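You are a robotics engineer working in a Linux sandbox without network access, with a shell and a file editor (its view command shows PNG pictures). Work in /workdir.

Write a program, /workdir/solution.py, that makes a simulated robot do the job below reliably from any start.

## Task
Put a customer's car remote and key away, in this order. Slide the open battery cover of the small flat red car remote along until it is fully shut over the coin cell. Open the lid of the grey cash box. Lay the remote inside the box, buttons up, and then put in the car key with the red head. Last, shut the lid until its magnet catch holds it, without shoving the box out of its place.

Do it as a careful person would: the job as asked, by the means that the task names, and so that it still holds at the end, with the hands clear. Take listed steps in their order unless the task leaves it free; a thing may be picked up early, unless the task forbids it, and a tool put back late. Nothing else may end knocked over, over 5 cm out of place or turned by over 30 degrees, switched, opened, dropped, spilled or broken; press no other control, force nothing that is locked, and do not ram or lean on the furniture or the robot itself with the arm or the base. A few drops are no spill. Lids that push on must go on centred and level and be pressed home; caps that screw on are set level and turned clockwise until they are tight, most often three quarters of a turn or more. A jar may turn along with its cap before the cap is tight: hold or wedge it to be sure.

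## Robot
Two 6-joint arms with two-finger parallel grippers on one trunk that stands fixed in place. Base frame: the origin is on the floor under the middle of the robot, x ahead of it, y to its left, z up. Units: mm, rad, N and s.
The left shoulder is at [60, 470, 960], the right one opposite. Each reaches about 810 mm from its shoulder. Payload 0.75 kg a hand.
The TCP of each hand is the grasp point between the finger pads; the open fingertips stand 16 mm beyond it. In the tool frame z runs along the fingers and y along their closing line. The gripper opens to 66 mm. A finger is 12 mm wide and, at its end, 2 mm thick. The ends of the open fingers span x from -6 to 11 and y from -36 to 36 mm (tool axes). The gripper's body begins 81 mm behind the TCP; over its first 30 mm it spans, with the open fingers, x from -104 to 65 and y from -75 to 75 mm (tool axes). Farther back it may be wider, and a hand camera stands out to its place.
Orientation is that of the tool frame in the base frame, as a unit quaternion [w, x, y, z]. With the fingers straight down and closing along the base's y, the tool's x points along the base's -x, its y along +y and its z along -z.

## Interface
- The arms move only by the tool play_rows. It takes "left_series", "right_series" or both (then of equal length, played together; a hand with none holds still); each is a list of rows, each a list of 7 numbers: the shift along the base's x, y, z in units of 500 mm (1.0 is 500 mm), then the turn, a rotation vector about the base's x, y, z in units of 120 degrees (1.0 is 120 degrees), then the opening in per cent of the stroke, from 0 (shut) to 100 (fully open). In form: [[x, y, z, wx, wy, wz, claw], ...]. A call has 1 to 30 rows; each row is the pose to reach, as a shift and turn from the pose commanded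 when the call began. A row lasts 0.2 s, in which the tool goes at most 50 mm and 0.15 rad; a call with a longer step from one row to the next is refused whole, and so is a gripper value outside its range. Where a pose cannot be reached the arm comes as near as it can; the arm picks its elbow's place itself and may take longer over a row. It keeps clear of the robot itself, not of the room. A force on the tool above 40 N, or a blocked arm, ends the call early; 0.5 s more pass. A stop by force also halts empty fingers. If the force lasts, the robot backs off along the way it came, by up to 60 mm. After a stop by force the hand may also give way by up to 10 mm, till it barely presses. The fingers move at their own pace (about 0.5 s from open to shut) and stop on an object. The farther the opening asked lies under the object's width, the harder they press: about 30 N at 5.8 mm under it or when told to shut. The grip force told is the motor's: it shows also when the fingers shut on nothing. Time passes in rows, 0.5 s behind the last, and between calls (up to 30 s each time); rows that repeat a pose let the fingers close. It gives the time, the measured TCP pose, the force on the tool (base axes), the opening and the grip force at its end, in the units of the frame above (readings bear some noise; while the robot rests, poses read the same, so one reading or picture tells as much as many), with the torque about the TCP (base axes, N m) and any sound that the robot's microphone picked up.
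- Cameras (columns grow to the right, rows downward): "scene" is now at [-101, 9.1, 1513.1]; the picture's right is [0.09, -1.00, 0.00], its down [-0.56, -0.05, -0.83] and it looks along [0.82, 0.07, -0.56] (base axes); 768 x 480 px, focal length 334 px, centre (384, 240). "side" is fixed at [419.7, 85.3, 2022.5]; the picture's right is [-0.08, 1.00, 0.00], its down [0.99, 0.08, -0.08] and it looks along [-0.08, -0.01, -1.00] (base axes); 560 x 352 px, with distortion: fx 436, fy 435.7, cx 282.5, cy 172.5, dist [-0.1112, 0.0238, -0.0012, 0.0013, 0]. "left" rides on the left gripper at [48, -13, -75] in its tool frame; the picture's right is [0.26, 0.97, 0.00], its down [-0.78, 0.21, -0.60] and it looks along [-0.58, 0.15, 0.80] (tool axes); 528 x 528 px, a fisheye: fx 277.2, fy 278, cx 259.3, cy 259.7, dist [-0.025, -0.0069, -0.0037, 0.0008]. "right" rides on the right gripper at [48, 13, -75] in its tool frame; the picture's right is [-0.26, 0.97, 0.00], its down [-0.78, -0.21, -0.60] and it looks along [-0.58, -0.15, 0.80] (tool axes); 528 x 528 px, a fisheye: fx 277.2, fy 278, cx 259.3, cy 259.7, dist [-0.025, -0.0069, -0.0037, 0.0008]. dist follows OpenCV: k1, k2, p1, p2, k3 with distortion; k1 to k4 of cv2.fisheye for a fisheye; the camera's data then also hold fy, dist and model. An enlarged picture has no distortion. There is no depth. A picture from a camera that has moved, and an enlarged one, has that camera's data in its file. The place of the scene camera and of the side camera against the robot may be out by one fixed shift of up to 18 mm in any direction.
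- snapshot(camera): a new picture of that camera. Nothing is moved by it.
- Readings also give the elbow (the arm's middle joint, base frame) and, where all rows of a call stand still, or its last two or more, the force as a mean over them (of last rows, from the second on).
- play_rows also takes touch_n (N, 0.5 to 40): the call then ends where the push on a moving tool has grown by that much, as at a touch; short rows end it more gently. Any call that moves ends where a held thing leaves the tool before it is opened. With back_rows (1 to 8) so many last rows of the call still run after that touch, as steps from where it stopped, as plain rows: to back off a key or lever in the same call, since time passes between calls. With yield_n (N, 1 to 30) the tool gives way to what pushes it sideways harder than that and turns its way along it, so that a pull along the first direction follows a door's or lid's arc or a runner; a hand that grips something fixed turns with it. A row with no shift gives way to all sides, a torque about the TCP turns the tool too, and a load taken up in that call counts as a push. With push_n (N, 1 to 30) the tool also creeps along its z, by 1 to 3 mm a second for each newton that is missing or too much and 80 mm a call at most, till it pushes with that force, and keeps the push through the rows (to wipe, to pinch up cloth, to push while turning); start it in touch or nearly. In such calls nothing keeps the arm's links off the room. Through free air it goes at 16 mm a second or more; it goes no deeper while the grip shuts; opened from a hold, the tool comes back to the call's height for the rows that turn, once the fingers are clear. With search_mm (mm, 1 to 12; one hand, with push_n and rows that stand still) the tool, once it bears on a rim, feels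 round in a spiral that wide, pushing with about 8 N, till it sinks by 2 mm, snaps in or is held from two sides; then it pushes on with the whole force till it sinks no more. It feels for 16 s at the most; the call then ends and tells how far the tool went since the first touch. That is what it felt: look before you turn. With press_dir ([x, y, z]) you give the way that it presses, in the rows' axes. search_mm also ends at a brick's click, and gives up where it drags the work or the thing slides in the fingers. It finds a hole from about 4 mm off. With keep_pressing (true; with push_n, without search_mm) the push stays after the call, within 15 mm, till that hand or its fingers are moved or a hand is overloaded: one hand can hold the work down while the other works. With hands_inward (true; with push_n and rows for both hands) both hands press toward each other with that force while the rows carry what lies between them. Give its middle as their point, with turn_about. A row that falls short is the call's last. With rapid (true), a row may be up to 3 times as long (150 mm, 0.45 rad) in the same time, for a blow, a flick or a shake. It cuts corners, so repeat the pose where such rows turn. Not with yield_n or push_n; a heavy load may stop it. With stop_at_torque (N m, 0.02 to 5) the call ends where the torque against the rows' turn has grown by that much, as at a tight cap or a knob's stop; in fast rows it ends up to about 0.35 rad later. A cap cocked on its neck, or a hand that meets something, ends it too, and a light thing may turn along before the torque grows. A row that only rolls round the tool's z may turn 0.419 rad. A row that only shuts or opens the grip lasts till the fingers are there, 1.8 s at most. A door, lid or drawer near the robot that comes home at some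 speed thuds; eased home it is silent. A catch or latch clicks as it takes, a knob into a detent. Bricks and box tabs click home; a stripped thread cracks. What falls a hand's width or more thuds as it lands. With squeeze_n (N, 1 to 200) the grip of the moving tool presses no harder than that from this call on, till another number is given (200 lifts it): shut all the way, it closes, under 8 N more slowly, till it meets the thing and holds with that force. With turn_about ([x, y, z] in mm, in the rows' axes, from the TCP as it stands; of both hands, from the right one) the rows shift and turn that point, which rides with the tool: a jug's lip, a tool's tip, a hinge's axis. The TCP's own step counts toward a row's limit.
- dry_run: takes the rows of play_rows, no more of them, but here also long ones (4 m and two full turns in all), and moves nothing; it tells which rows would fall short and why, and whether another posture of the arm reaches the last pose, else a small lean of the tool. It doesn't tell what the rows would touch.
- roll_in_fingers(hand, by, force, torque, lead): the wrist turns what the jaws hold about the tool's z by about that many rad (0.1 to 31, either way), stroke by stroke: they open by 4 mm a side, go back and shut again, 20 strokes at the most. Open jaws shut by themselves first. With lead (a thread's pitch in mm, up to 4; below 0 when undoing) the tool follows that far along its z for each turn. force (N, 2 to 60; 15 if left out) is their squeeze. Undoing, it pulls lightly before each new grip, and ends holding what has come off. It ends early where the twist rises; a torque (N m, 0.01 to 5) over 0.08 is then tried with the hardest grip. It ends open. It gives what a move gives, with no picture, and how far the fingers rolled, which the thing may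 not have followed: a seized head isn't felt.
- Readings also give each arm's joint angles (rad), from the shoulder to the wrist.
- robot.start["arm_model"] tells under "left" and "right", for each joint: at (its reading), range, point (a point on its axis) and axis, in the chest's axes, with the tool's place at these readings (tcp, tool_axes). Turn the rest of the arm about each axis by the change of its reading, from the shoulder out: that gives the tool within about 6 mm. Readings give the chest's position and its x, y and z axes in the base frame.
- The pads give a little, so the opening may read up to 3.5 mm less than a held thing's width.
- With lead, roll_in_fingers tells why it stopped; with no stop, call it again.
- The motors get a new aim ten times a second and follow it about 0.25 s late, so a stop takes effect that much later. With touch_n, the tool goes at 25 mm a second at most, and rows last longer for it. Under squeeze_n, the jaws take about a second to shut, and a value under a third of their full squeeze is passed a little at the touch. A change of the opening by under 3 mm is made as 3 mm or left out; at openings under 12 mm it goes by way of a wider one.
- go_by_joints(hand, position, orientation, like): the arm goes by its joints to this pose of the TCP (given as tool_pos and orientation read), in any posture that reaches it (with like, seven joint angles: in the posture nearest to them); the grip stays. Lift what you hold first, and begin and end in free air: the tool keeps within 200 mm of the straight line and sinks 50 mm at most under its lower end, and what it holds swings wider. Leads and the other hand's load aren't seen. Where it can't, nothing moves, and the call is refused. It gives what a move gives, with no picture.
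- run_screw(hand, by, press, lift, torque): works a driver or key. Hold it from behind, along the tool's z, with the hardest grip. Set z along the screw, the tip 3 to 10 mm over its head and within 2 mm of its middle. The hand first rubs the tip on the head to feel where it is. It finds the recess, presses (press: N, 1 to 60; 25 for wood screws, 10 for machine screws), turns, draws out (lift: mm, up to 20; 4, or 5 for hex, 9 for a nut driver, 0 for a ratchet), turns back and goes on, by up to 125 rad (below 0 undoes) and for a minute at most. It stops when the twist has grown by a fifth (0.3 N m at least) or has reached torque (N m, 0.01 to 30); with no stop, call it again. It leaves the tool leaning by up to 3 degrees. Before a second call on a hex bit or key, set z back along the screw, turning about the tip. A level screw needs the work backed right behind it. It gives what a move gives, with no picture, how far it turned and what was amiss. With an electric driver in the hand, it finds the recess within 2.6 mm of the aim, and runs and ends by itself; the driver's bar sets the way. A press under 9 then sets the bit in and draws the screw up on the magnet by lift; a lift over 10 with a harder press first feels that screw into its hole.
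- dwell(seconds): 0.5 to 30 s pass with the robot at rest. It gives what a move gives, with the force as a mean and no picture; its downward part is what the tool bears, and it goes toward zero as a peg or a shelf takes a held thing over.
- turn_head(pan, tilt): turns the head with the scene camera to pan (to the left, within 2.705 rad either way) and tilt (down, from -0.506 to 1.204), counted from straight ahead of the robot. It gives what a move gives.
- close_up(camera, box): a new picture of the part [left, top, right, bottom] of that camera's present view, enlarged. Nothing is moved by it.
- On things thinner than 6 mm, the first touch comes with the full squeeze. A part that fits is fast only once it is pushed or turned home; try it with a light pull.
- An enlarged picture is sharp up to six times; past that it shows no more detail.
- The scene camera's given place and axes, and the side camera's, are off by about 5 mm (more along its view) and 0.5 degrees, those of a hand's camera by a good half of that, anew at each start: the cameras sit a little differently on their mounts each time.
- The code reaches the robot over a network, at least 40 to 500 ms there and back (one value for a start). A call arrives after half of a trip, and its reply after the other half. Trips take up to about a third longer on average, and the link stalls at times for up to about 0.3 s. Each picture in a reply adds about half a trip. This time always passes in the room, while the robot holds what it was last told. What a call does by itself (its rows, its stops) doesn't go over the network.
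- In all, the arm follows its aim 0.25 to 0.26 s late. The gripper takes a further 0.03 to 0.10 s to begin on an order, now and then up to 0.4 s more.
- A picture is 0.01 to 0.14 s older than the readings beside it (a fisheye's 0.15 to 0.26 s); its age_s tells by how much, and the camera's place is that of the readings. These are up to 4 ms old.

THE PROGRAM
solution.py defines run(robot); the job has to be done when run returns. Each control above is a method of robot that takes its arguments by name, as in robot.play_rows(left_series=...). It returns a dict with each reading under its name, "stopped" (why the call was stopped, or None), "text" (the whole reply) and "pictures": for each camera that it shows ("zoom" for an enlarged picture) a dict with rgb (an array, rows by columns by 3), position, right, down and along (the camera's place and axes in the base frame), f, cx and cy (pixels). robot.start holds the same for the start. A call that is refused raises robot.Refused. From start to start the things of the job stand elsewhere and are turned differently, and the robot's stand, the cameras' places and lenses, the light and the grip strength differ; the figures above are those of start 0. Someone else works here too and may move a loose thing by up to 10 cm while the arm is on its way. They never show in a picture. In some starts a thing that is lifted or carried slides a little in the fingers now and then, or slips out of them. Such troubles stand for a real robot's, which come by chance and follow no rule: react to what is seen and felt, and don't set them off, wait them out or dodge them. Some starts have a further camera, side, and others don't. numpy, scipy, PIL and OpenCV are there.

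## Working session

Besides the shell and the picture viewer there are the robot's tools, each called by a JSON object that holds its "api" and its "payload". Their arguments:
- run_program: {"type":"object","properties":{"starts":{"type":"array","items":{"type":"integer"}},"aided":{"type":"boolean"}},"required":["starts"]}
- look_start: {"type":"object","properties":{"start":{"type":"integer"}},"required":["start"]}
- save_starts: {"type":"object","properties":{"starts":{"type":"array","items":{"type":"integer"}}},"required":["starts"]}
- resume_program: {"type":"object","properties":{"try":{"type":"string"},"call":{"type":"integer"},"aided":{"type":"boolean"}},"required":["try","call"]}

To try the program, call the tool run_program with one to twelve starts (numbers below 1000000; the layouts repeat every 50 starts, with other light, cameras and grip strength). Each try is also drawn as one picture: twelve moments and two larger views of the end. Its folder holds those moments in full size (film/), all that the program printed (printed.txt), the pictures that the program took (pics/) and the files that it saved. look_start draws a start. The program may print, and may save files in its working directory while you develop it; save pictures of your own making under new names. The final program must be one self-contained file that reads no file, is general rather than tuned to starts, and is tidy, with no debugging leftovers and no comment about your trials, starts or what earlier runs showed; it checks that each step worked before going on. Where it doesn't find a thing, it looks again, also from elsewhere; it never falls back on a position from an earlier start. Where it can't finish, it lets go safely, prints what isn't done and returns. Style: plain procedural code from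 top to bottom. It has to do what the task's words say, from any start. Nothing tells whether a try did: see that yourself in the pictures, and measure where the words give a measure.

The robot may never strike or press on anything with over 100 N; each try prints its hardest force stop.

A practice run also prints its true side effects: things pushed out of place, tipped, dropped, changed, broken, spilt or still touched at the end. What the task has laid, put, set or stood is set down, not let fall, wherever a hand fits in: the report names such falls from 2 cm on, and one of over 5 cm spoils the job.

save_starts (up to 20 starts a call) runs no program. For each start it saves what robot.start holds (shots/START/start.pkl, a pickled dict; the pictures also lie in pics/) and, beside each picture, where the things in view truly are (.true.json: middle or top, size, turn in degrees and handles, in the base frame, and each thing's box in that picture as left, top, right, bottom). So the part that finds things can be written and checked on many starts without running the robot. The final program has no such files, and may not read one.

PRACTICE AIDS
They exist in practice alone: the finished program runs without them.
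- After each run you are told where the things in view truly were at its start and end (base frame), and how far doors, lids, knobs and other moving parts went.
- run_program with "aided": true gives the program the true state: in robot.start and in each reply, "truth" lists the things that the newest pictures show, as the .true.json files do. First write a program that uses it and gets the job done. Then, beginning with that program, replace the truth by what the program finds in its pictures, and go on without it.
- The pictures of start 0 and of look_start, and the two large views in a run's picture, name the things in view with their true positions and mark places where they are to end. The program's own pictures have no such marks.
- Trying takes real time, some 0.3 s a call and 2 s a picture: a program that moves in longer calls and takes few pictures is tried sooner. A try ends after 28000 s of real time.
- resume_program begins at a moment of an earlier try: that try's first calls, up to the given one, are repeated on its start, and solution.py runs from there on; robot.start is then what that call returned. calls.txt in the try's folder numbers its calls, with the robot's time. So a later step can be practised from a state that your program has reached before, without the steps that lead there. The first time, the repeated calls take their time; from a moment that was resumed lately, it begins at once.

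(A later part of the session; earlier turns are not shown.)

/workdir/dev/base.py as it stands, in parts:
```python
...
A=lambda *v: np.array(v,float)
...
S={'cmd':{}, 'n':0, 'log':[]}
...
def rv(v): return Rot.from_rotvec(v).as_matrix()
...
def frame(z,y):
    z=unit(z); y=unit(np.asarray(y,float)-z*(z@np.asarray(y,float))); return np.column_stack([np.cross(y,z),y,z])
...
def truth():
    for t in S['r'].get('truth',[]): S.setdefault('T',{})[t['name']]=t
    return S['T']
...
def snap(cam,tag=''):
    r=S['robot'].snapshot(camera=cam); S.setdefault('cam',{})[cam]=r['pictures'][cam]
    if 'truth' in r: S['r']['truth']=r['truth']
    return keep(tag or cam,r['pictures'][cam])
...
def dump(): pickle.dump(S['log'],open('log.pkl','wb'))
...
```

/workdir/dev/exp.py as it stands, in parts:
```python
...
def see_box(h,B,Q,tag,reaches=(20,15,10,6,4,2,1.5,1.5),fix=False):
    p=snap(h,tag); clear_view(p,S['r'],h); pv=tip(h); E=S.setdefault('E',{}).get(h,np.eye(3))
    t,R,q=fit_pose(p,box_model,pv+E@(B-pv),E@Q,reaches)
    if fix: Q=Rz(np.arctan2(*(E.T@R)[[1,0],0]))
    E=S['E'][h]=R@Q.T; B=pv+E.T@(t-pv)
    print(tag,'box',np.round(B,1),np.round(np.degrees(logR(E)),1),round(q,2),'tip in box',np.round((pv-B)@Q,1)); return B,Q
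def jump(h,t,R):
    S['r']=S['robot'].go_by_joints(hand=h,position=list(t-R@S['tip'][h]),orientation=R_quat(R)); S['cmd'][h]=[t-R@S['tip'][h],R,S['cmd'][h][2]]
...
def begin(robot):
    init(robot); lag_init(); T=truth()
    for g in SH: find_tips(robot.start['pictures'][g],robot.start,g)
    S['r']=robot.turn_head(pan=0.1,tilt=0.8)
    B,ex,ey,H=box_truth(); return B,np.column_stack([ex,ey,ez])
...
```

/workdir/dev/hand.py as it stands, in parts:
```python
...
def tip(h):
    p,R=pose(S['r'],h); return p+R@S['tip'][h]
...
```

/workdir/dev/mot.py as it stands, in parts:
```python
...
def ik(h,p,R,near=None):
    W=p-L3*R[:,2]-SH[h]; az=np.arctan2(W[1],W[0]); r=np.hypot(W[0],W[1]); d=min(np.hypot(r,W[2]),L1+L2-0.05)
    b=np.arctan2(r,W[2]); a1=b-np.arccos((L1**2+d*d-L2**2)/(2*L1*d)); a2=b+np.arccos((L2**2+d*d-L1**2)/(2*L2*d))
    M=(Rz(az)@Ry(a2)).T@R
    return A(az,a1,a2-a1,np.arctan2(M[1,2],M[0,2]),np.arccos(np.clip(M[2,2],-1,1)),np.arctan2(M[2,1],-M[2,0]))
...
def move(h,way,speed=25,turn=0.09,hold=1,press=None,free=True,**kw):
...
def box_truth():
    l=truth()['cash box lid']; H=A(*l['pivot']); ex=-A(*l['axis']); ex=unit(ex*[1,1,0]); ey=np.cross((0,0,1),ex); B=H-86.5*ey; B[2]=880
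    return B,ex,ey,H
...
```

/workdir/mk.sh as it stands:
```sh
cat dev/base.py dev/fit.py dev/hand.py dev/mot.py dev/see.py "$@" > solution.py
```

```bash
cd /workdir; cat dev/e13.py; echo ------; cat dev/e12.py; echo -----; cat dev/e9.py; cat tab.py; python3 tab.py; cat shots/6/pics/*scene.true.json | head -c 3500
```

```text
def run(robot):
    B,Q=begin(robot); h='left'; t=np.radians(17); z=A(np.cos(t),0,-np.sin(t)); Rb=frame(z,ez)
    if abs(ik(h,B,Q@Rb)[5])>1.6: Rb=frame(z,-ez)
    out=[]
    jump(h,B+Q@A(-190,-30,120),Q@Rb); B,Q=see_box(h,B,Q,'a'); R=S['E'][h]@Q@Rb
    move(h,[(B+Q@A(-160,-30,75),R,0)],speed=15); B,Q=see_box(h,B,Q,'b',(10,6,4,2,1.5,1.5))
    for zz in (45,58,61,64,68):
        move(h,[(B+Q@A(-140,-30,zz),R,0)],speed=15); snap('scene'); c0=A(*truth()['cash box lid']['centre'])
        for x,f in ((-124,0),(-120,3),(-116,5),(-112,6)):
            move(h,[(B+Q@A(x,-30,zz),R,0)],speed=3,press=f*Q[:,0]); snap('scene'); d=A(*truth()['cash box lid']['centre'])-c0
            out.append((zz,np.round((tip(h)-B-d)@Q,1),np.round(d@Q,1),truth()['cash box lid']['now']))
            if d@Q[:,0]>1.5: break
        snap(h,'p'); B=B+d
        move(h,[(tip(h)-25*Q[:,0],R,0)],speed=15)
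    print(' '*1000)
    for o in out: print(*o)
    dump()
------
def run(robot):
    B,Q=begin(robot); h='right'; t=np.radians(35); z=A(0,np.cos(t),-np.sin(t)); Rb=frame(z,A(1,0,0))
    if Rb[2,0]<0: Rb=frame(z,A(-1,0,0))
    lead=5*Rb[:,0]; out=[]
    jump(h,B+Q@A(0,-140,110),Q@Rb); B,Q=see_box(h,B,Q,'a')
    for x,zz in ((0,31),(-24,31),(24,12),(-48,47),(48,60),(-48,70),(0,60)):
        R=S['E'][h]@Q@Rb; a=A(x,-100,zz)-lead
        move(h,[(B+Q@a,R,0)],speed=15); B0,Q0=B,Q=see_box(h,B,Q,'o',(10,6,4,2,1.5,1.5),True)
        for f in (5,8,11):
            move(h,[(B0+Q0@(A(x,-84,zz)-lead),R,0)],speed=4,press=f*Q[:,1])
            B,Q=see_box(h,B,Q,'p',(10,6,4,2,1.5,1.5),True)
            if (B-B0)@Q[:,1]>1.5: break
        out.append((f,np.round((tip(h)-B)@Q+lead,1),np.round((B-B0)@Q,1),np.round(S['r'][h+'_contact_force']@Q)))
        move(h,[(tip(h)-15*Q[:,1],R,0)],speed=15)
    print(' '*1500)
    for o in out: print(*o)
    dump()
-----
def run(robot):
    init(robot); lag_init(); T=truth()
    for g in SH: find_tips(robot.start['pictures'][g],robot.start,g)
    S['r']=robot.turn_head(pan=0.1,tilt=0.8)
    B,ex,ey,H=box_truth(); ez=A(0,0,1); W=lambda x,y,z:B+x*ex+y*ey+z*ez
    h='left'; g='right'
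    t=np.radians(20); a=np.radians(15)
    z=np.cos(t)*(np.cos(a)*ey+np.sin(a)*ex)-np.sin(t)*ez
    best=None
    for s in (1,-1):
        R=frame(z,s*ez); q=ik(h,W(-20,-84,60),R); print(s,q)
        if best is None or abs(q[5])<best[0]: best=(abs(q[5]),R)
    R=best[1]; up=R[:,1]*np.sign(R[2,1])
    r=robot.go_by_joints(hand=h,position=list(W(-20,-170,170)),orientation=R_quat(R)); S['r']=r; S['cmd'][h]=[W(-20,-170,170),R,100]; brief(h)
    low=W(-20,-85,50)
    mv(h,low+20*up-40*z,R,c=60); trim(h); snap(h,'a')
    mv(h,low+20*up-10*z,speed=6); snap(h,'b')
    for d in (6,10,14,18):
        mv(h,low+20*up+d*z+2*ez,speed=3,free=False,tag='in'); lidstate('in')
        if (box_truth()[0]-B)@ey>0.9: break
    snap(h,'c'); B,ex,ey,H=box_truth()
    relax(h,None,0,hold=5); print(S['r'][h+'_width'],S['r'][h+'_grip_force'],tip(h)-B); snap(h,'d'); lidstate('grip')
    t0=tip(h)
    if S['r'][h+'_width']<3: dump(); return
    for d in (4,8,14):
        mv(h,t0+d*ez,speed=2,press=4*ez-2*ey,tag='up',hold=2); print(S['r'].get(h+'_mean force')); an=lidstate('up%d'%d)
        if an>2: break
    if an<2:
        mv(h,t0,speed=2,free=False); lidstate('down')
        t=np.radians(30); a=np.radians(-35)
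        z2=np.cos(t)*(np.cos(a)*ey+np.sin(a)*ex)-np.sin(t)*ez
        R2=frame(z2,np.cross(z2,ez)); 
        if R2[2,0]>0: R2=frame(z2,-np.cross(z2,ez))
        print(ik(g,W(90,-84,30),R2))
        r=robot.go_by_joints(hand=g,position=list(W(130,-170,150)),orientation=R_quat(R2)); S['r']=r; S['cmd'][g]=[W(130,-170,150),R2,100]; brief(g)
        mv(g,W(70,-95,35),R2,c=0); trim(g)
        mv(g,W(70,-80,33),speed=3,press=5*ey,tag='wall'); lidstate('wall')
        mv(g,W(70,-80,30),speed=2,press=8*ey-4*ez,tag='wall'); lidstate('wall')
        for f in (6,9,12,15):
            mv(h,t0+3*ez,speed=1,press=f*ez-5*ey,tag='up',hold=2); print(S['r'].get(h+'_mean force'),S['r'][g+'_contact_force'],tip(g)-B); an=lidstate('f%d'%f)
            if an>2: break
    if an>2:
        def arc(a): return H+rv(-ex*np.radians(a))@(t0-H)
        for a in (15,30):
            mv(h,arc(a),rv(-ex*np.radians(a*0.7))@R,speed=4,free=False,tag='arc%d'%a,hold=2); print(S['r'].get(h+'_mean force')); lidstate('arc')
    go(h,c=70,hold=4); mv(h,tip(h)-50*pose(S['r'],h)[1][:,2],free=False,hold=6); lidstate('let')
    dump()
import json,pickle,glob
for i in range(50):
    T={}
    for f in glob.glob(f'shots/{i}/pics/*.true.json'):
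        for t in json.load(open(f))['things']:
            T.setdefault(t['name'],{}).update(t)
    s=pickle.load(open(f'shots/{i}/start.pkl','rb'))
    r=T.get('red car remote',{});c=T.get('red car remote battery cover',{});l=T.get('cash box lid',{});b=T.get('cash box',{});k=T.get('car key',{})
    I=lambda v:None if v is None else [int(x) for x in v]
    print(i,'R',I(r.get('centre')),I(r.get('size')),r.get('yaw'),'cov',c.get('now'),c.get('shut_open'),'| B',I(b.get('top') or b.get('centre')),I(b.get('size')),b.get('yaw'),'H',I(l.get('handles',[None])[0]),'P',I(l.get('pivot')),l.get('shut_open'),'| K',I(k.get('centre')),I(k.get('size')),k.get('yaw'),'side' in s['pictures'])
0 R [389, -65, 886] [40, 80, 13] 150.0 cov 24.0 [0.0, 24.0] | B [503, 108, 884] [229, 147] 5.0 H [510, 21, 940] P [496, 194, 934] [0.0, 105.0] | K [543, 272, 883] [78, 26, 7] 143.0 True
1 R [335, -191, 886] [40, 80, 13] 139.0 cov 24.0 [0.0, 24.0] | B [438, -17, 906] [250, 168, 53] -10.0 H [423, -103, 940] P [453, 68, 934] [0.0, 105.0] | K [311, 208, 883] [78, 26, 7] -104.0 True
2 R [362, -206, 886] [40, 80, 13] -51.0 cov 24.0 [0.0, 24.0] | B [421, -7, 884] [229, 147] -144.0 H [369, 63, 940] P [472, -76, 934] [0.0, 105.0] | K [369, 221, 883] [78, 26, 7] 24.0 True
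3 R [380, -100, 886] [40, 80, 13] 90.0 cov 24.0 [0.0, 24.0] | B None None None H [369, 43, 940] P [520, 127, 934] [0.0, 105.0] | K [398, 298, 883] [78, 26, 7] -87.0 True
4 R [398, -169, 886] [40, 80, 13] 153.0 cov 24.0 [0.0, 24.0] | B [413, 16, 884] [229, 147] -20.0 H [383, -66, 940] P [443, 97, 934] [0.0, 105.0] | K [501, 225, 883] [78, 26, 7] 71.0 True
5 R [363, -194, 886] [40, 80, 13] -102.0 cov 24.0 [0.0, 24.0] | B [422, 30, 884] [229, 147] 139.0 H [479, 96, 940] P [366, -35, 934] [0.0, 105.0] | K [510, 230, 883] [78, 26, 7] 87.0 True
6 R [446, -147, 886] [40, 80, 13] -84.0 cov 24.0 [0.0, 24.0] | B None None None H [433, 80, 940] P [606, 80, 934] [0.0, 105.0] | K [399, 161, 883] [78, 26, 7] 99.0 True
7 R [392, -149, 886] [40, 80, 13] 70.0 cov 24.0 [0.0, 24.0] | B None None None H [357, 50, 940] P [528, 18, 934] [0.0, 105.0] | K [623, 297, 883] [78, 26, 7] -78.0 True
8 R [465, -132, 886] [40, 80, 13] 28.0 cov 24.0 [0.0, 24.0] | B None None None H [517, -35, 940] P [529, 138, 934] [0.0, 105.0] | K [507, 280, 883] [78, 26, 7] 106.0 True
9 R [334, -114, 886] [40, 80, 13] 73.0 cov 24.0 [0.0, 24.0] | B None None None H [433, 30, 940] P [606, 30, 934] [0.0, 105.0] | K [479, 245, 883] [78, 26, 7] -80.0 True
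10 R [380, -250, 886] [40, 80, 13] 90.0 cov 24.0 [0.0, 24.0] | B [433, -70, 906] [250, 168, 53] 73.0 H [516, -96, 940] P [351, -45, 934] [0.0, 105.0] | K [347, 289, 883] [78, 26, 7] -47.0 True
11 R [446, -191, 886] [40, 80, 13] 62.0 cov 24.0 [0.0, 24.0] | B [468, 7, 906] [250, 168, 53] 5.0 H [475, -80, 940] P [461, 93, 934] [0.0, 105.0] | K [328, 173, 883] [78, 26, 7] 53.0 True
12 R [439, -136, 886] [40, 80, 13] 122.0 cov 24.0 [0.0, 24.0] | B None None None H [433, 80, 940] P [606, 80, 934] [0.0, 105.0] | K [381, 175, 883] [78, 26, 7] -3.0 True
13 R [351, -132, 886] [40, 80, 13] 133.0 cov 24.0 [0.0, 24.0] | B [436, 74, 884] [250, 168, 53] 156.0 H [472, 153, 940] P [401, -4, 934] [0.0, 105.0] | K [368, 342, 883] [78, 26, 7] -127.0 True
14 R [402, -252, 886] [40, 80, 13] 21.0 cov 24.0 [0.0, 24.0] | B None None None H [451, 8, 940] P [470, 179, 934] [0.0, 105.0] | K [422, 243, 883] [78, 26, 7] 8.0 True
15 R [481, -189, 886] [40, 80, 13] 60.0 cov 24.0 [0.0, 24.0] | B None None None H [482, 116, 940] P [510, -55, 934] [0.0, 105.0] | K [648, 223, 883] [78, 26, 7] -180.0 True
16 R [363, -124, 886] [40, 80, 13] 82.0 cov 24.0 [0.0, 24.0] | B None None None H [428, 19, 940] P [484, 182, 934] [0.0, 105.0] | K [383, 279, 883] [78, 26, 7] -28.0 True
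17 R [395, -94, 886] [40, 80, 13] -26.0 cov 24.0 [0.0, 24.0] | B None None None H [428, 8, 940] P [493, 169, 934] [0.0, 105.0] | K [352, 274, 883] [78, 26, 7] 63.0 True
18 R [434, -101, 886] [40, 80, 13] 163.0 cov 24.0 [0.0, 24.0] | B [487, 125, 906] [250, 168, 53] 101.0 H [572, 142, 940] P [403, 108, 934] [0.0, 105.0] | K [365, 454, 883] [78, 26, 7] -68.0 True
19 R [326, -21, 886] [40, 80, 13] 178.0 cov 24.0 [0.0, 24.0] | B None None None H [540, 36, 940] P [367, 30, 934] [0.0, 105.0] | K [561, 278, 883] [78, 26, 7] -80.0 True
20 R [380, -150, 886] [40, 80, 13] 90.0 cov 24.0 [0.0, 24.0] | B None None None H [350, -27, 940] P [473, 95, 934] [0.0, 105.0] | K [587, 314, 883] [78, 26, 7] 95.0 True
21 R [379, -48, 886] [40, 80, 13] -44.0 cov 24.0 [0.0, 24.0] | B None None None H [433, 80, 940] P [606, 80, 934] [0.0, 105.0] | K [394, 149, 883] [78, 26, 7] 91.0 True
22 R [407, -131, 886] [40, 80, 13] -21.0 cov 24.0 [0.0, 24.0] | B [420, 159, 906] [250, 168, 53] -131.0 H [355, 216, 940] P [485, 102, 934] [0.0, 105.0] | K [358, 338, 883] [78, 26, 7] -1.0 True
23 R [348, -106, 886] [40, 80, 13] 71.0 cov 24.0 [0.0, 24.0] | B [469, 91, 906] [250, 168, 53] 83.0 H [555, 80, 940] P [384, 102, 934] [0.0, 105.0] | K [589, 322, 883] [78, 26, 7] -10.0 True
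24 R [354, -209, 886] [40, 80, 13] -134.0 cov 24.0 [0.0, 24.0] | B [520, -120, 906] [250, 168, 53] -90.0 H [433, -120, 940] P [606, -120, 934] [0.0, 105.0] | K [387, 83, 883] [78, 26, 7] -179.0 True
25 R [406, -155, 886] [40, 80, 13] -148.0 cov 24.0 [0.0, 24.0] | B None None None H [395, 152, 940] P [421, -19, 934] [0.0, 105.0] | K [434, 342, 883] [78, 26, 7] -92.0 True
26 R [380, -150, 886] [40, 80, 13] 90.0 cov 24.0 [0.0, 24.0] | B None None None H [344, 50, 940] P [511, 4, 934] [0.0, 105.0] | K [426, 325, 883] [78, 26, 7] -107.0 True
27 R [412, -144, 886] [40, 80, 13] 53.0 cov 24.0 [0.0, 24.0] | B None None None H [568, 43, 940] P [399, 82, 934] [0.0, 105.0] | K [600, 266, 883] [78, 26, 7] 65.0 True
28 R [337, -108, 886] [40, 80, 13] -132.0 cov 24.0 [0.0, 24.0] | B [415, 81, 884] [250, 168, 53] -8.0 H [403, -5, 940] P [427, 166, 934] [0.0, 105.0] | K [361, 311, 883] [78, 26, 7] -8.0 True
29 R [321, -13, 886] [40, 80, 13] -171.0 cov 24.0 [0.0, 24.0] | B None None None H [574, 44, 940] P [401, 29, 934] [0.0, 105.0] | K [422, 322, 883] [78, 26, 7] -58.0 True
30 R [501, -125, 886] [40, 80, 13] -90.0 cov 24.0 [0.0, 24.0] | B None None None H [487, 112, 940] P [523, -57, 934] [0.0, 105.0] | K [527, 308, 883] [78, 26, 7] 26.0 True
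31 R [422, -82, 886] [40, 80, 13] -112.0 cov 24.0 [0.0, 24.0] | B None None None H [563, 94, 940] P [390, 100, 934] [0.0, 105.0] | K [344, 342, 883] [78, 26, 7] 114.0 True
32 R [333, -178, 886] [40, 80, 13] -87.0 cov 24.0 [0.0, 24.0] | B None None None H [373, 87, 940] P [499, -32, 934] [0.0, 105.0] | K [589, 269, 883] [78, 26, 7] -24.0 True
33 R [388, -133, 886] [40, 80, 13] 130.0 cov 24.0 [0.0, 24.0] | B None None None H [386, 83, 940] P [557, 57, 934] [0.0, 105.0] | K [545, 301, 883] [78, 26, 7] -124.0 True
34 R [420, -249, 886] [40, 80, 13] 127.0 cov 24.0 [0.0, 24.0] | B [456, -13, 906] [250, 168, 53] 3.0 H [460, -100, 940] P [452, 73, 934] [0.0, 105.0] | K [426, 224, 883] [78, 26, 7] -4.0 True
35 R [374, -109, 886] [40, 80, 13] -102.0 cov 24.0 [0.0, 24.0] | B None None None H [433, -20, 940] P [606, -20, 934] [0.0, 105.0] | K [558, 229, 883] [78, 26, 7] -58.0 True
36 R [337, -207, 886] [40, 80, 13] 109.0 cov 24.0 [0.0, 24.0] | B None None None H [376, 129, 940] P [430, -36, 934] [0.0, 105.0] | K [405, 252, 883] [78, 26, 7] -171.0 True
37 R [338, -179, 886] [40, 80, 13] 149.0 cov 24.0 [0.0, 24.0] | B None None None H [396, -9, 940] P [569, -25, 934] [0.0, 105.0] | K [425, 216, 883] [78, 26, 7] 102.0 True
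38 R [384, -209, 886] [40, 80, 13] -161.0 cov 24.0 [0.0, 24.0] | B [445, -31, 906] [250, 168, 53] -167.0 H [426, 54, 940] P [464, -115, 934] [0.0, 105.0] | K [346, 129, 883] [78, 26, 7] -140.0 True
39 R [444, -233, 886] [40, 80, 13] -76.0 cov 24.0 [0.0, 24.0] | B None None None H [455, 112, 940] P [431, -59, 934] [0.0, 105.0] | K [563, 211, 883] [78, 26, 7] -39.0 True
40 R [366, -109, 886] [40, 80, 13] 74.0 cov 24.0 [0.0, 24.0] | B None None None H [433, 80, 940] P [606, 80, 934] [0.0, 105.0] | K [529, 293, 883] [78, 26, 7] -81.0 True
41 R [380, -150, 886] [40, 80, 13] 90.0 cov 24.0 [0.0, 24.0] | B None None None H [475, 67, 940] P [455, -104, 934] [0.0, 105.0] | K [449, 197, 883] [78, 26, 7] 44.0 True
42 R [413, -160, 886] [40, 80, 13] 168.0 cov 24.0 [0.0, 24.0] | B None None None H [416, 91, 940] P [569, 12, 934] [0.0, 105.0] | K [533, 294, 883] [78, 26, 7] -41.0 True
43 R [453, -207, 886] [40, 80, 13] 92.0 cov 24.0 [0.0, 24.0] | B None None None H [366, -65, 940] P [495, 50, 934] [0.0, 105.0] | K [524, 225, 883] [78, 26, 7] -133.0 True
44 R [465, -209, 886] [40, 80, 13] -90.0 cov 24.0 [0.0, 24.0] | B None None None H [446, -121, 940] P [480, 48, 934] [0.0, 105.0] | K [630, 276, 883] [78, 26, 7] -151.0 True
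45 R [427, -155, 886] [40, 80, 13] 10.0 cov 24.0 [0.0, 24.0] | B None None None H [433, 80, 940] P [606, 80, 934] [0.0, 105.0] | K [353, 216, 883] [78, 26, 7] -58.0 True
46 R [347, -252, 886] [40, 80, 13] -120.0 cov 24.0 [0.0, 24.0] | B [455, -86, 884] [250, 168, 53] -169.0 H [439, 0, 940] P [471, -171, 934] [0.0, 105.0] | K [529, 216, 883] [78, 26, 7] -39.0 True
47 R [351, -24, 886] [40, 80, 13] -94.0 cov 24.0 [0.0, 24.0] | B None None None H [428, 25, 940] P [601, 17, 934] [0.0, 105.0] | K [571, 343, 883] [78, 26, 7] -110.0 True
48 R [411, -159, 886] [40, 80, 13] -110.0 cov 24.0 [0.0, 24.0] | B [482, 37, 884] [229, 147] -109.0 H [399, 65, 940] P [564, 10, 934] [0.0, 105.0] | K [487, 352, 883] [78, 26, 7] 149.0 True
49 R [385, -36, 886] [40, 80, 13] 95.0 cov 24.0 [0.0, 24.0] | B [494, 168, 906] [250, 168, 53] 88.0 H [581, 165, 940] P [408, 171, 934] [0.0, 105.0] | K [464, 370, 883] [78, 26, 7] 143.0 True
{"time_s": 0.0, "things": [{"name": "red car remote battery cover", "centre": [445.0, -147.0, 894.0], "handles": [[452.0, -146.0, 895.0]], "moves": "slides", "axis": [-1.0, -0.1, 0.0], "now": 24.0, "shut_open": [0.0, 24.0], "box": [510, 259, 524, 269]}, {"name": "cash box lid", "centre": [518.0, 80.0, 956.0], "handles": [[433.0, 80.0, 940.0]], "moves": "turns", "axis": [0.0, 1.0, 0.0], "pivot": [606.0, 80.0, 934.0], "now": -0.0, "shut_open": [0.0, 105.0], "box": [358, 176, 477, 245]}, {"name": "red car remote", "centre": [446.0, -147.0, 886.0], "size": [40.0, 80.0, 13.0], "yaw": -84.0, "tilt": 0, "foot_top_z": [880.0, 893.0], "box": [505, 250, 528, 285]}, {"name": "car key", "centre": [399.0, 161.0, 883.0], "size": [78.0, 26.0, 7.0], "yaw": 99.0, "tilt": 0, "foot_top_z": [880.0, 887.0], "box": [356, 254, 391, 264]}, {"name": "blister pack", "centre": [451.0, 429.0, 884.0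], "size": [70.0, 110.0, 9.0], "yaw": -88.0, "tilt": 0, "foot_top_z": [880.0, 889.0], "box": [249, 208, 294, 243]}, {"name": "blister pack", "centre": [450.0, 519.0, 884.0], "size": [70.0, 110.0, 9.0], "yaw": -87.0, "tilt": 0, "foot_top_z": [880.0, 889.0], "box": [215, 203, 260, 237]}, {"name": "blister pack", "centre": [451.0, 609.0, 884.0], "size": [70.0, 110.0, 9.0], "yaw": -91.0, "tilt": 0, "foot_top_z": [880.0, 889.0], "box": [181, 198, 229, 231]}, {"name": "access card", "centre": [497.0, -372.0, 883.0], "size": [85.0, 54.0, 1.0], "yaw": -91.0, "tilt": 0, "foot_top_z": [883.0, 884.0], "box": [599, 254, 646, 279]}, {"name": "battery pack", "centre": [520.0, -620.0, 906.0], "size": [74.0, 110.0, 52.0], "yaw": -82.0, "tilt": 0, "foot_top_z": [880.0, 932.0], "box": [716, 248, 768, 300]}, {"name": "card tray", "centre": [530.0, -320.0, 886.0], "size": [220.0, 140.0, 12.0], "yaw": -90.0, "tilt": 0, "foot_top_z": [880.0, 892.0], "box": [541, 221, 657, 285]}, {"name": "access card", "centre": [563.0, -372.0, 883.0], "size": [85.0, 54.0, 1.0], "yaw": -89.0, "tilt": 0, "foot_top_z": [883.0, 884.0], "box": [594, 234, 639, 256]}, {"name": "access card", "centre": [497.0, -268.0, 883.0], "size": [85.0, 54.0, 1.0], "yaw": -91.0, "tilt": 0, "foot_top_z": [883.0, 884.0], "box": [550, 246, 593, 271]}, {"name": "battery pack", "centre": [510.0, -730.0, 906.0], "size": [74.0, 110.0, 52.0], "yaw": -95.0, "tilt": 0, "foot_top_z": [880.0, 932.0]}, {"name": "red car remote unlock button", "centre": [423.0, -159.0, 896.0], "handles": [[423.0, -159.0, 898.0]], "moves": "slides", "axis": [0.0, 0.0, -1.0], "now": -0.0, "shut_open": [0.0, 2.0], "box": [519, 269, 527, 275]}, {"name": "access card", "centre": [563.0, -268.0, 883.0], "size": [85.0, 54.0, 1.0], "yaw": -90.0, "tilt": 0, "foot_top_z":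 [883.0, 884.0], "box": [548, 227, 589, 249]}, {"name": "red car remote lock button", "centre": [421.0, -140.0, 896.0], "handles": [[421.0, -140.0, 898.0]], "moves": "slides", "axis": [0.0, 0.0, -1.0], "now": -0.0, "shut_open": [0.0, 2.0], "box": [510, 268, 518, 274]}]}
```

View /workdir/start0/pics/000_scene.png

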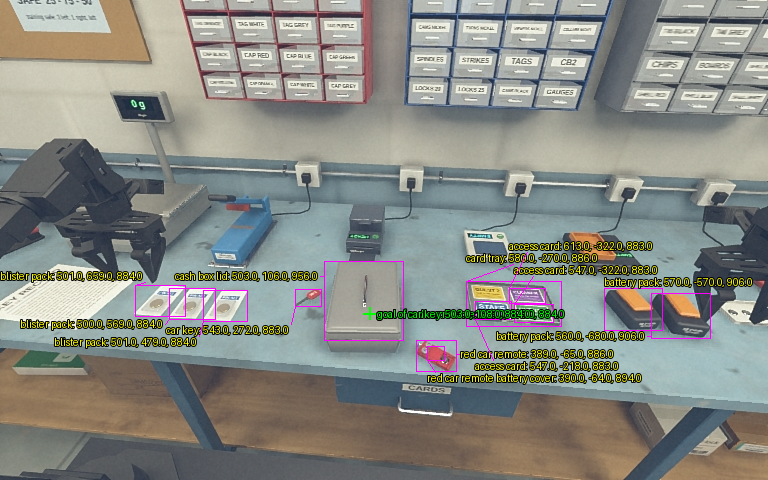

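```bash
cd /workdir; cat dev/e10.py; cat > dev/e14.py <<'E'
def run(robot):
    B,Q=begin(robot); h='left'; t=np.radians(48); z=A(np.cos(t),0,-np.sin(t)); Rb=frame(z,ez)
    if abs(ik(h,B,Q@Rb)[5])>1.6: Rb=frame(z,-ez)
    up=Rb[:,1]*np.sign(Rb[2,1]); lead=11.6*up
    out=[]
    jump(h,B+Q@A(-170,-50,130),Q@Rb); B,Q=see_box(h,B,Q,'a'); R=S['E'][h]@Q@Rb
    move(h,[(B+Q@(A(-140,-50,70)-lead),R,30)],speed=15); B,Q=see_box(h,B,Q,'b',(10,6,4,2,1.5,1.5)); R=S['E'][h]@Q@Rb
    snap('scene'); c0=A(*truth()['cash box lid']['centre'])
    def log(tag):
        snap('scene'); d=A(*truth()['cash box lid']['centre'])-c0
        out.append((tag,np.round((tip(h)-B-d)@Q+lead,1),np.round(d@Q,1),np.round(S['r'][h+'_contact_force']@Q),truth()['cash box lid']['now'])); return d
    for x,f in ((-126,0),(-122,2),(-119,3),(-116,4)):
        move(h,[(B+Q@(A(x,-50,66)-lead),R,30)],speed=3,press=f*Q[:,0]); d=log(f'in{x}')
        if d@Q[:,0]>0.9: break
    x=((tip(h)-B)@Q+lead)[0]
    for zz in (62,58,54,50,46,42,38,34):
        move(h,[(B+Q@(A(x,-50,zz)-lead),R,30)],speed=2,press=3*Q[:,0]); d=log(f'z{zz}')
    snap(h,'p')
    move(h,[(tip(h)-30*R[:,2],R,30)],speed=15)
    print(' '*800)
    for o in out: print(*o)
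    dump()
E
sh mk.sh dev/exp.py dev/e14.py
```

```text
ez=A(0,0,1)
def see_box(h,t,R,tag,reaches=(20,15,10,6,4,2,1.5,1.5)):
    p=snap(h,tag); clear_view(p,S['r'],h); t,R,q=fit_pose(p,box_model,t,R,reaches)
    print(tag,'box',t,np.degrees(logR(R@Rz(-np.arctan2(R[1,0],R[0,0])))),round(q,2),'tip in box',(tip(h)-t)@R); return t,R
def jump(h,t,R):
    S['r']=S['robot'].go_by_joints(hand=h,position=list(t-R@S['tip'][h]),orientation=R_quat(R)); S['cmd'][h]=[t-R@S['tip'][h],R,S['cmd'][h][2]]
def roll(h,a,**kw):
    p,R,c=S['cmd'][h]; go(h,p,R@Rz(a),**kw)
def state(h,tag):
    r=S['r']; snap('scene',tag); T=truth(); print(tag,'w',r[h+'_width'],r[h+'_grip_force'],'F',np.round(r[h+'_contact_force']),'tq',np.round(A(*r[h+'_wrist_torque'])@pose(r,h)[1],2),'lag',np.round((now_q(h)-ik(h,*S['cmd'][h][:2]))*1000),'lid',T['cash box lid']['now'],T['cash box lid']['centre']); return T['cash box lid']['now']
def run(robot):
    init(robot); lag_init(); T=truth()
    for g in SH: find_tips(robot.start['pictures'][g],robot.start,g)
    S['r']=robot.turn_head(pan=0.1,tilt=0.8)
    B,ex,ey,H=box_truth(); Q=np.column_stack([ex,ey,ez]); h='left'; sx=-1
    d=unit(A(-sx,1,0)); t=np.radians(35); z=d*np.cos(t)-ez*np.sin(t); y=unit(A(-sx,-1,0)); y=y*np.cos(.4)+np.sin(.4)*(d*np.sin(t)+ez*np.cos(t))
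    Rb=frame(z,y)
    if Rb[2,0]<0: Rb=frame(z,-y)
    sgn=np.sign(np.cross(z,y)[2]); C=A(sx*125,-84,50)+d*15
    print(ik(h,B+Q@C,Q@Rb))
    jump(h,B+Q@(C-70*z+30*ez),Q@Rb); B,Q=see_box(h,B,Q,'a')
    mv(h,B+Q@(C-30*z),Q@Rb,c=80,speed=10); B,Q=see_box(h,B,Q,'b',(6,4,2,1.5,1.5))
    mv(h,B+Q@C,Q@Rb,speed=5); see_box(h,B,Q,'c',(6,4,2,1.5,1.5)); state(h,'in')
    relax(h,Q@d*5); go(h,c=0,hold=8,squeeze_n=10); state(h,'pinch'); snap(h,'d')
    for i in range(4):
        roll(h,sgn*0.08,hold=3); a=state(h,'roll%d'%i); snap(h,'r%d'%i)
        if a>1 or S['r'][h+'_width']<5: break
    go(h,c=100,hold=3,squeeze_n=200); mv(h,tip(h)-40*Q@z,free=False); state(h,'off')
    dump()
```

{"api": "run_program", "payload": {"starts": [6], "aided": true}}

```text
start 6: the program ran to its end; ended at 24 s after 30 calls; force stops 0; side effects: none; picture: runs/021_start6/film.png
truly, at the start (base frame, mm): red car remote battery cover middle [445.0, -147.0, 894.0], slid to 24.0 (shut 0.0, open 24.0); cash box lid middle [518.0, 80.0, 956.0], turned to -0.0 degrees (shut 0.0, open 105.0); red car remote middle [446.0, -147.0, 886.0], turned -84.0 degrees; car key middle [399.0, 161.0, 883.0], turned 99.0 degrees; blister pack middle [451.0, 429.0, 884.0], turned -88.0 degrees; blister pack middle [450.0, 519.0, 884.0], turned -87.0 degrees; blister pack middle [451.0, 609.0, 884.0], turned -91.0 degrees; access card middle [497.0, -372.0, 883.0], turned -91.0 degrees; battery pack middle [520.0, -620.0, 906.0], turned -82.0 degrees; card tray middle [530.0, -320.0, 886.0], turned -90.0 degrees; access card middle [563.0, -372.0, 883.0], turned -89.0 degrees; access card middle [497.0, -268.0, 883.0], turned -91.0 degrees; battery pack middle [510.0, -730.0, 906.0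], turned -95.0 degrees; red car remote unlock button middle [423.0, -159.0, 896.0], slid to -0.0 (shut 0.0, open 2.0); access card middle [563.0, -268.0, 883.0], turned -90.0 degrees; red car remote lock button middle [421.0, -140.0, 896.0], slid to -0.0 (shut 0.0, open 2.0)
truly, at the end (base frame, mm): red car remote battery cover middle [445.0, -147.0, 894.0], slid to 24.0 (shut 0.0, open 24.0); cash box lid middle [519.0, 71.0, 956.0], turned to -0.0 degrees (shut 0.0, open 105.0); red car remote middle [446.0, -147.0, 886.0], turned -84.0 degrees; car key middle [399.0, 161.0, 883.0], turned 99.0 degrees; cash box middle [521.0, 71.0, 907.0], turned -89.0 degrees; blister pack middle [451.0, 429.0, 884.0], turned -88.0 degrees; blister pack middle [450.0, 519.0, 884.0], turned -87.0 degrees; label printer print button middle [735.0, 64.0, 933.0], slid to -0.0 (shut 0.0, open 2.0); label printer middle [750.0, 100.0, 922.0], turned -90.0 degrees; access card middle [497.0, -372.0, 883.0], turned -91.0 degrees; battery pack middle [520.0, -620.0, 906.0], turned -82.0 degrees; label printer lid middle [820.0, 100.0, 970.0], turned to -0.0 degrees (shut 0.0, open 100.0); blister pack middle [451.0, 609.0, 884.0], turned -91.0 degrees; red car remote lock button middle [421.0, -140.0, 896.0], slid to -0.0 (shut 0.0, open 2.0); coin cell middle [468.0, -145.0, 890.0], turned -84.0 degrees; heat sealer arm middle [752.0, 500.0, 1028.0], turned to -0.0 degrees (shut 0.0, open 28.0)
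truly, parts that move: red car remote battery cover slides from 0 (shut) to 24 (open) mm: 24 at the start, 24 to 24 on the way, 24 at the end; cash box lid turns from 0 (shut) to 105 (open) degrees: -0 at the start, -0 to -0 on the way, -0 at the end; red car remote unlock button slides from 0 (shut) to 2 (open) mm: -0 at the start, -0 to -0 on the way, -0 at the end; red car remote lock button slides from 0 (shut) to 2 (open) mm: -0 at the start, -0 to -0 on the way, -0 at the end; label printer print button slides from 0 (shut) to 2 (open) mm: -0 at the start, -0 to -0 on the way, -0 at the end; heat sealer arm turns from 0 (shut) to 28 (open) degrees: -0 at the start, -0 to -0 on the way, -0 at the end; label printer lid turns from 0 (shut) to 100 (open) degrees: -0 at the start, -0 to -0 on the way, -0 at the end; electronics bench cards drawer slides from 0 (shut) to 330 (open) mm: 0 at the start, 0 to 0 on the way, 0 at the end
tips left [ 1.44  1.11 21.42] 0.9523809523809523
tips right [-0.43  1.55 15.05] 0.9642857142857143
a box [522.1  75.2 875.7] [-0.7  3.3  2.3] 0.79 tip in box [-177.8  -55.7  129. ]
b box [520.1  77.7 877. ] [-0.4  2.7  2.3] 0.79 tip in box [-145.1  -47.3   55.9]
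                                                                                                                                                                                                                                                                                                                                                                                                                                                                                                                                                                                                                                                                                                                                                                                                                                
in-126 [-127.4  -49.7   64.4] [0. 0. 0.] [ 3. 17. -2.] -0.0
in-122 [-121.4  -51.    66.4] [0. 0. 0.] [-2.  2. -6.] -0.0
in-119 [-121.4  -49.8   66.6] [3. 0. 0.] [-6. -8. -2.] -0.0
z62 [-121.2  -50.    61.8] [4. 0. 0.] [-4.  2.  5.] -0.0
z58 [-122.8  -51.2   58.2] [5. 0. 0.] [-1.  2.  7.] -0.0
z54 [-123.1  -50.6   53.6] [5. 0. 0.] [-2.  2.  7.] -0.0
z50 [-123.   -50.5   52. ] [6. 0. 0.] [-5. -2.  8.] -0.0
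z46 [-122.4  -50.    51.8] [6. 0. 0.] [-2. -1. 10.] -0.0
z42 [-123.   -50.1   51.2] [7. 1. 0.] [-2.  5. 14.] -0.0
z38 [-123.3  -49.6   51.1] [8. 1. 0.] [-3.  3. 17.] -0.0
z34 [-123.8  -48.7   50.8] [9. 1. 0.] [-7. -1. 18.] -0.0
```

```bash
cd /workdir; cat > dev/e15.py <<'E'
def hold_down(h,B,Q,y=-55):
    t=np.radians(48); z=A(np.cos(t),0,-np.sin(t)); Rb=frame(z,ez)
    if abs(ik(h,B,Q@Rb)[5])>1.6: Rb=frame(z,-ez)
    up=Rb[:,1]*np.sign(Rb[2,1]); lead=11.6*up
    jump(h,B+Q@A(-170,y,130),Q@Rb); B,Q=see_box(h,B,Q,'a'); R=S['E'][h]@Q@Rb
    move(h,[(B+Q@(A(-135,y,70)-lead),R,30)],speed=15); B,Q=see_box(h,B,Q,'b',(10,6,4,2,1.5,1.5)); R=S['E'][h]@Q@Rb
    move(h,[(B+Q@(A(-120,y,66)-lead),R,30)],speed=3,press=2*Q[:,0])
    move(h,[(B+Q@(A(-121,y,52)-lead),R,30)],speed=2,press=2*Q[:,0])
    move(h,[(B+Q@(A(-122,y,50)-lead),R,30)],speed=1,press=2*Q[:,0]-8*ez)
    print('held',np.round((tip(h)-B)@Q+lead,1),np.round(S['r'][h+'_contact_force']@Q))
    return lambda: np.round((tip(h)-B)@Q+lead,1)
def run(robot):
    B,Q=begin(robot); g='left'; h='right'; out=[]
    t=np.radians(12); a=np.radians(15); z=A(-np.sin(a)*np.cos(t),np.cos(a)*np.cos(t),-np.sin(t)); Rb=frame(z,ez)
    if abs(ik(h,B,Q@Rb)[5])>1.6: Rb=frame(z,-ez)
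    up=Rb[:,1]*np.sign(Rb[2,1]); lead=-30*up
    held=hold_down(g,B,Q); snap('scene'); B,ex,ey,H=box_truth(); Q=np.column_stack([ex,ey,ez])
    jump(h,B+Q@A(0,-150,130),Q@Rb); B,Q=see_box(h,B,Q,'a'); R=S['E'][h]@Q@Rb
    move(h,[(B+Q@(A(0,-110,45)-lead),R,90)],speed=15); B,Q=see_box(h,B,Q,'b',(10,6,4,2,1.5,1.5),True); R=S['E'][h]@Q@Rb
    snap('scene'); c0=A(*truth()['cash box lid']['pivot'])
    def log(tag):
        snap('scene'); d=A(*truth()['cash box lid']['pivot'])-c0; r=S['r']
        out.append((tag,np.round((tip(h)-B)@Q+lead,1),np.round(d@Q),np.round(r[h+'_contact_force']@Q),truth()['cash box lid']['now'],held(),[l for l in r['text'].split('\n') if not l.startswith(('left','right','chest','head','clock'))][1:])); return truth()['cash box lid']['now']
    move(h,[(B+Q@(A(0,-82,42)-lead),R,90)],speed=4,press=2*Q[:,1]); log('in'); snap(h,'in')
    for zz in range(46,110,4):
        move(h,[(B+Q@(A(0,-82,zz)-lead),R,90)],speed=1.5,press=1*Q[:,1]); an=log(f'z{zz}')
        if an>6: break
    snap(h,'up')
    if an>6:
        for an in (15,25,35):
            move(h,[(B+Q@(A(0,86.5,54)+rv(A(-np.radians(an),0,0))@A(0,-163,0)-lead),R,90)],speed=5,free=False); log(f'a{an}')
        snap(h,'up2')
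        move(h,[(B+Q@(A(0,86.5,54)+rv(A(-np.radians(20),0,0))@A(0,-163,0)-lead),R,90)],speed=5,free=False,hold=4); log('down')
    print(' '*300)
    for o in out: print(*o)
    dump()
E
sh mk.sh dev/exp.py dev/e15.py
```

```text
(no output)
```

{"api": "run_program", "payload": {"starts": [6], "aided": true}}

```text
start 6: the program ran to its end; ended at 85 s after 53 calls; force stops 0; side effects: cash box lid is still touched; picture: runs/022_start6/film.png
truly, at the start (base frame, mm): red car remote battery cover middle [445.0, -147.0, 894.0], slid to 24.0 (shut 0.0, open 24.0); cash box lid middle [518.0, 80.0, 956.0], turned to -0.0 degrees (shut 0.0, open 105.0); red car remote middle [446.0, -147.0, 886.0], turned -84.0 degrees; car key middle [399.0, 161.0, 883.0], turned 99.0 degrees; blister pack middle [451.0, 429.0, 884.0], turned -88.0 degrees; blister pack middle [450.0, 519.0, 884.0], turned -87.0 degrees; blister pack middle [451.0, 609.0, 884.0], turned -91.0 degrees; access card middle [497.0, -372.0, 883.0], turned -91.0 degrees; battery pack middle [520.0, -620.0, 906.0], turned -82.0 degrees; card tray middle [530.0, -320.0, 886.0], turned -90.0 degrees; access card middle [563.0, -372.0, 883.0], turned -89.0 degrees; access card middle [497.0, -268.0, 883.0], turned -91.0 degrees; battery pack middle [510.0, -730.0, 906.0], turned -95.0 degrees; red car remote unlock button middle [423.0, -159.0, 896.0], slid to -0.0 (shut 0.0, open 2.0); access card middle [563.0, -268.0, 883.0], turned -90.0 degrees; red car remote lock button middle [421.0, -140.0, 896.0], slid to -0.0 (shut 0.0, open 2.0)
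truly, at the end (base frame, mm): red car remote battery cover middle [445.0, -147.0, 894.0], slid to 24.0 (shut 0.0, open 24.0); cash box lid middle [523.0, 79.0, 965.0], turned to 0.1 degrees (shut 0.0, open 105.0); red car remote middle [446.0, -147.0, 886.0], turned -84.0 degrees; car key middle [399.0, 161.0, 883.0], turned 99.0 degrees; cash box middle [519.0, 79.0, 915.0], turned -90.0 degrees; blister pack middle [451.0, 429.0, 884.0], turned -88.0 degrees; red car remote lock button middle [421.0, -140.0, 896.0], slid to -0.0 (shut 0.0, open 2.0); coin cell middle [468.0, -145.0, 890.0], turned -84.0 degrees; red car remote unlock button middle [423.0, -159.0, 896.0], slid to -0.0 (shut 0.0, open 2.0); electronics bench cards drawer middle [426.0, -100.0, 758.0], slid to 0.0 (shut 0.0, open 330.0); blister pack middle [450.0, 519.0, 884.0], turned -87.0 degrees; label printer print button middle [735.0, 64.0, 933.0], slid to -0.0 (shut 0.0, open 2.0); label printer middle [750.0, 100.0, 922.0], turned -90.0 degrees; access card middle [497.0, -268.0, 883.0], turned -91.0 degrees; label printer lid middle [820.0, 100.0, 970.0], turned to -0.0 degrees (shut 0.0, open 100.0); blister pack middle [451.0, 609.0, 884.0], turned -91.0 degrees
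truly, parts that move: red car remote battery cover slides from 0 (shut) to 24 (open) mm: 24 at the start, 24 to 24 on the way, 24 at the end; cash box lid turns from 0 (shut) to 105 (open) degrees: -0 at the start, -0 to 0.1 on the way, 0.1 at the end; red car remote unlock button slides from 0 (shut) to 2 (open) mm: -0 at the start, -0 to -0 on the way, -0 at the end; red car remote lock button slides from 0 (shut) to 2 (open) mm: -0 at the start, -0 to -0 on the way, -0 at the end; label printer print button slides from 0 (shut) to 2 (open) mm: -0 at the start, -0 to -0 on the way, -0 at the end; heat sealer arm turns from 0 (shut) to 28 (open) degrees: -0 at the start, -0 to -0 on the way, -0 at the end; label printer lid turns from 0 (shut) to 100 (open) degrees: -0 at the start, -0 to -0 on the way, -0 at the end; electronics bench cards drawer slides from 0 (shut) to 330 (open) mm: 0 at the start, 0 to 0 on the way, 0 at the end
tips left [ 1.44  1.11 21.42] 0.9523809523809523
tips right [-0.43  1.55 15.05] 0.9642857142857143
a box [521.1  74.6 874.2] [-0.8  3.5  2.4] 0.76 tip in box [-178.5  -57.8  133. ]
b box [520.3  80.6 880.2] [0.2 3.1 0.9] 0.78 tip in box [-137.3  -53.2   51.6]
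held [-124.1  -56.4   35.6] [-0.  1.  6.]
a box [517.2  81.1 880.1] [ 0.4 -0.8 -0.6] 0.99 tip in box [   6.4 -146.9  121.2]
b box [517.5  77.5 879.8] [ 0.8 -3.2 -0.6] 0.7 tip in box [  -5.9 -103.5   69. ]
                                                                                                                                                                                                                                                                                                            
in [  2.1 -80.4  40.2] [0. 0. 0.] [ 20. -10.   5.] -0.0 [-124.5  -56.5   33.7] []
z46 [  1.5 -81.4  40.2] [0. 0. 0.] [-2.  3. -5.] -0.0 [-124.6  -56.6   33.4] []
z50 [  1.1 -80.7  42.6] [0. 0. 0.] [-3.  2. -7.] -0.0 [-124.6  -57.    32.8] []
z54 [ -0.  -80.8  42.6] [0. 0. 0.] [-9.  2. -8.] -0.0 [-124.6  -57.1   32.5] []
z58 [  2.1 -80.6  44.8] [0. 0. 0.] [-7.  5. -8.] -0.0 [-124.7  -57.    32.4] []
z62 [  0.3 -80.7  48.6] [-0.  1.  0.] [ -8.   1. -10.] -0.0 [-124.7  -57.    32. ] []
z66 [  1.5 -81.   51.1] [-0.  1.  0.] [-22.   7.  -8.] -0.0 [-124.7  -57.4   31.4] []
z70 [  1.3 -80.8  53.9] [-0.  1.  0.] [-16.   4. -10.] 0.0 [-124.7  -57.4   31. ] []
z74 [  2.5 -81.   54.5] [-0.  1.  0.] [  5.  -2. -12.] 0.1 [-124.7  -57.4   30.7] []
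z78 [  1.8 -80.2  56.3] [-1.  1. -1.] [ -9.   3. -12.] 0.1 [-124.7  -57.5   30.4] []
z82 [  2.9 -80.4  55. ] [-0.  1. -1.] [ -5.   4. -14.] 0.1 [-124.8  -57.3   30.2] []
z86 [  1.8 -80.   59.9] [-0.  2. -1.] [  0.   0. -14.] 0.1 [-124.9  -57.3   29.8] []
z90 [  2.  -79.7  60.4] [-0.  2. -1.] [-14.   5. -14.] 0.1 [-124.9  -57.3   29.6] []
z94 [  2.  -79.4  63.5] [-0.  2. -1.] [ -3.   4. -15.] 0.1 [-124.7  -57.2   29.2] []
z98 [  2.4 -79.   65.1] [-0.  2. -1.] [ -5.   2. -17.] 0.1 [-124.7  -57.3   29. ] []
z102 [  2. -79.  68.] [-0.  2. -1.] [-16.   6. -17.] 0.1 [-124.7  -57.3   28.7] []
z106 [  1.3 -78.5  72.8] [-0.  2. -2.] [ -5.   3. -17.] 0.1 [-124.7  -57.8   28.7] []
```

```bash
cd /workdir; cat > dev/e16.py <<'E'
def run(robot):
    B,Q=begin(robot); h='left'; out=[]; y=-50
    for name,tilt in (('y',62),('-x',68),('+x',78)):
        t=np.radians(tilt); z=A(np.cos(t),0,-np.sin(t))
        if name=='y':
            Rb=frame(z,ez)
            if abs(ik(h,B,Q@Rb)[5])>1.6: Rb=frame(z,-ez)
            lead=11.6*Rb[:,1]*np.sign(Rb[2,1]); c=30
        else:
            Rb=frame(z,A(0,1,0))
            if (Rb[0,0]>0)!=(name=='+x'): Rb=frame(z,A(0,-1,0))
            lead=5*Rb[:,0]*np.sign(Rb[0,0]); c=20
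        print(name,ik(h,B+Q@A(-140,y,120),Q@Rb))
        snap('scene'); B,ex,ey,H=box_truth(); Q=np.column_stack([ex,ey,ez]); S['E']={}
        jump(h,B+Q@A(-160,y,130),Q@Rb); B,Q=see_box(h,B,Q,'a'); R=S['E'][h]@Q@Rb
        move(h,[(B+Q@(A(-135,y,72)-lead),R,c)],speed=15); B,Q=see_box(h,B,Q,'b',(10,6,4,2,1.5,1.5)); R=S['E'][h]@Q@Rb
        snap('scene'); c0=A(*truth()['cash box lid']['centre'])
        def log(tag):
            snap('scene'); d=A(*truth()['cash box lid']['centre'])-c0
            out.append((tag,np.round((tip(h)-B-d)@Q+lead,1),np.round(d@Q)[:2],np.round(S['r'][h+'_contact_force']@Q))); return d
        move(h,[(B+Q@(A(-120,y,66)-lead),R,c)],speed=3,press=2*Q[:,0]); d=log(name)
        x=((tip(h)-B)@Q+lead)[0]
        for zz,f in ((58,0),(50,0),(50,4),(50,8),(50,14),(50,20)):
            move(h,[(B+Q@(A(x,y,zz)-lead),R,c)],speed=2,press=2.5*Q[:,0]-f*ez,hold=2); d=log(f'f{f}')
            if out[-1][1][2]<44: break
        snap(h,'p')
        move(h,[(tip(h)+20*ez-10*Q[:,0],R,c),(tip(h)+80*ez-30*Q[:,0],R,c)],speed=15,free=False)
    print(' '*500)
    for o in out: print(*o)
    dump()
E
sh mk.sh dev/exp.py dev/e16.py
```

```text
(no output)
```

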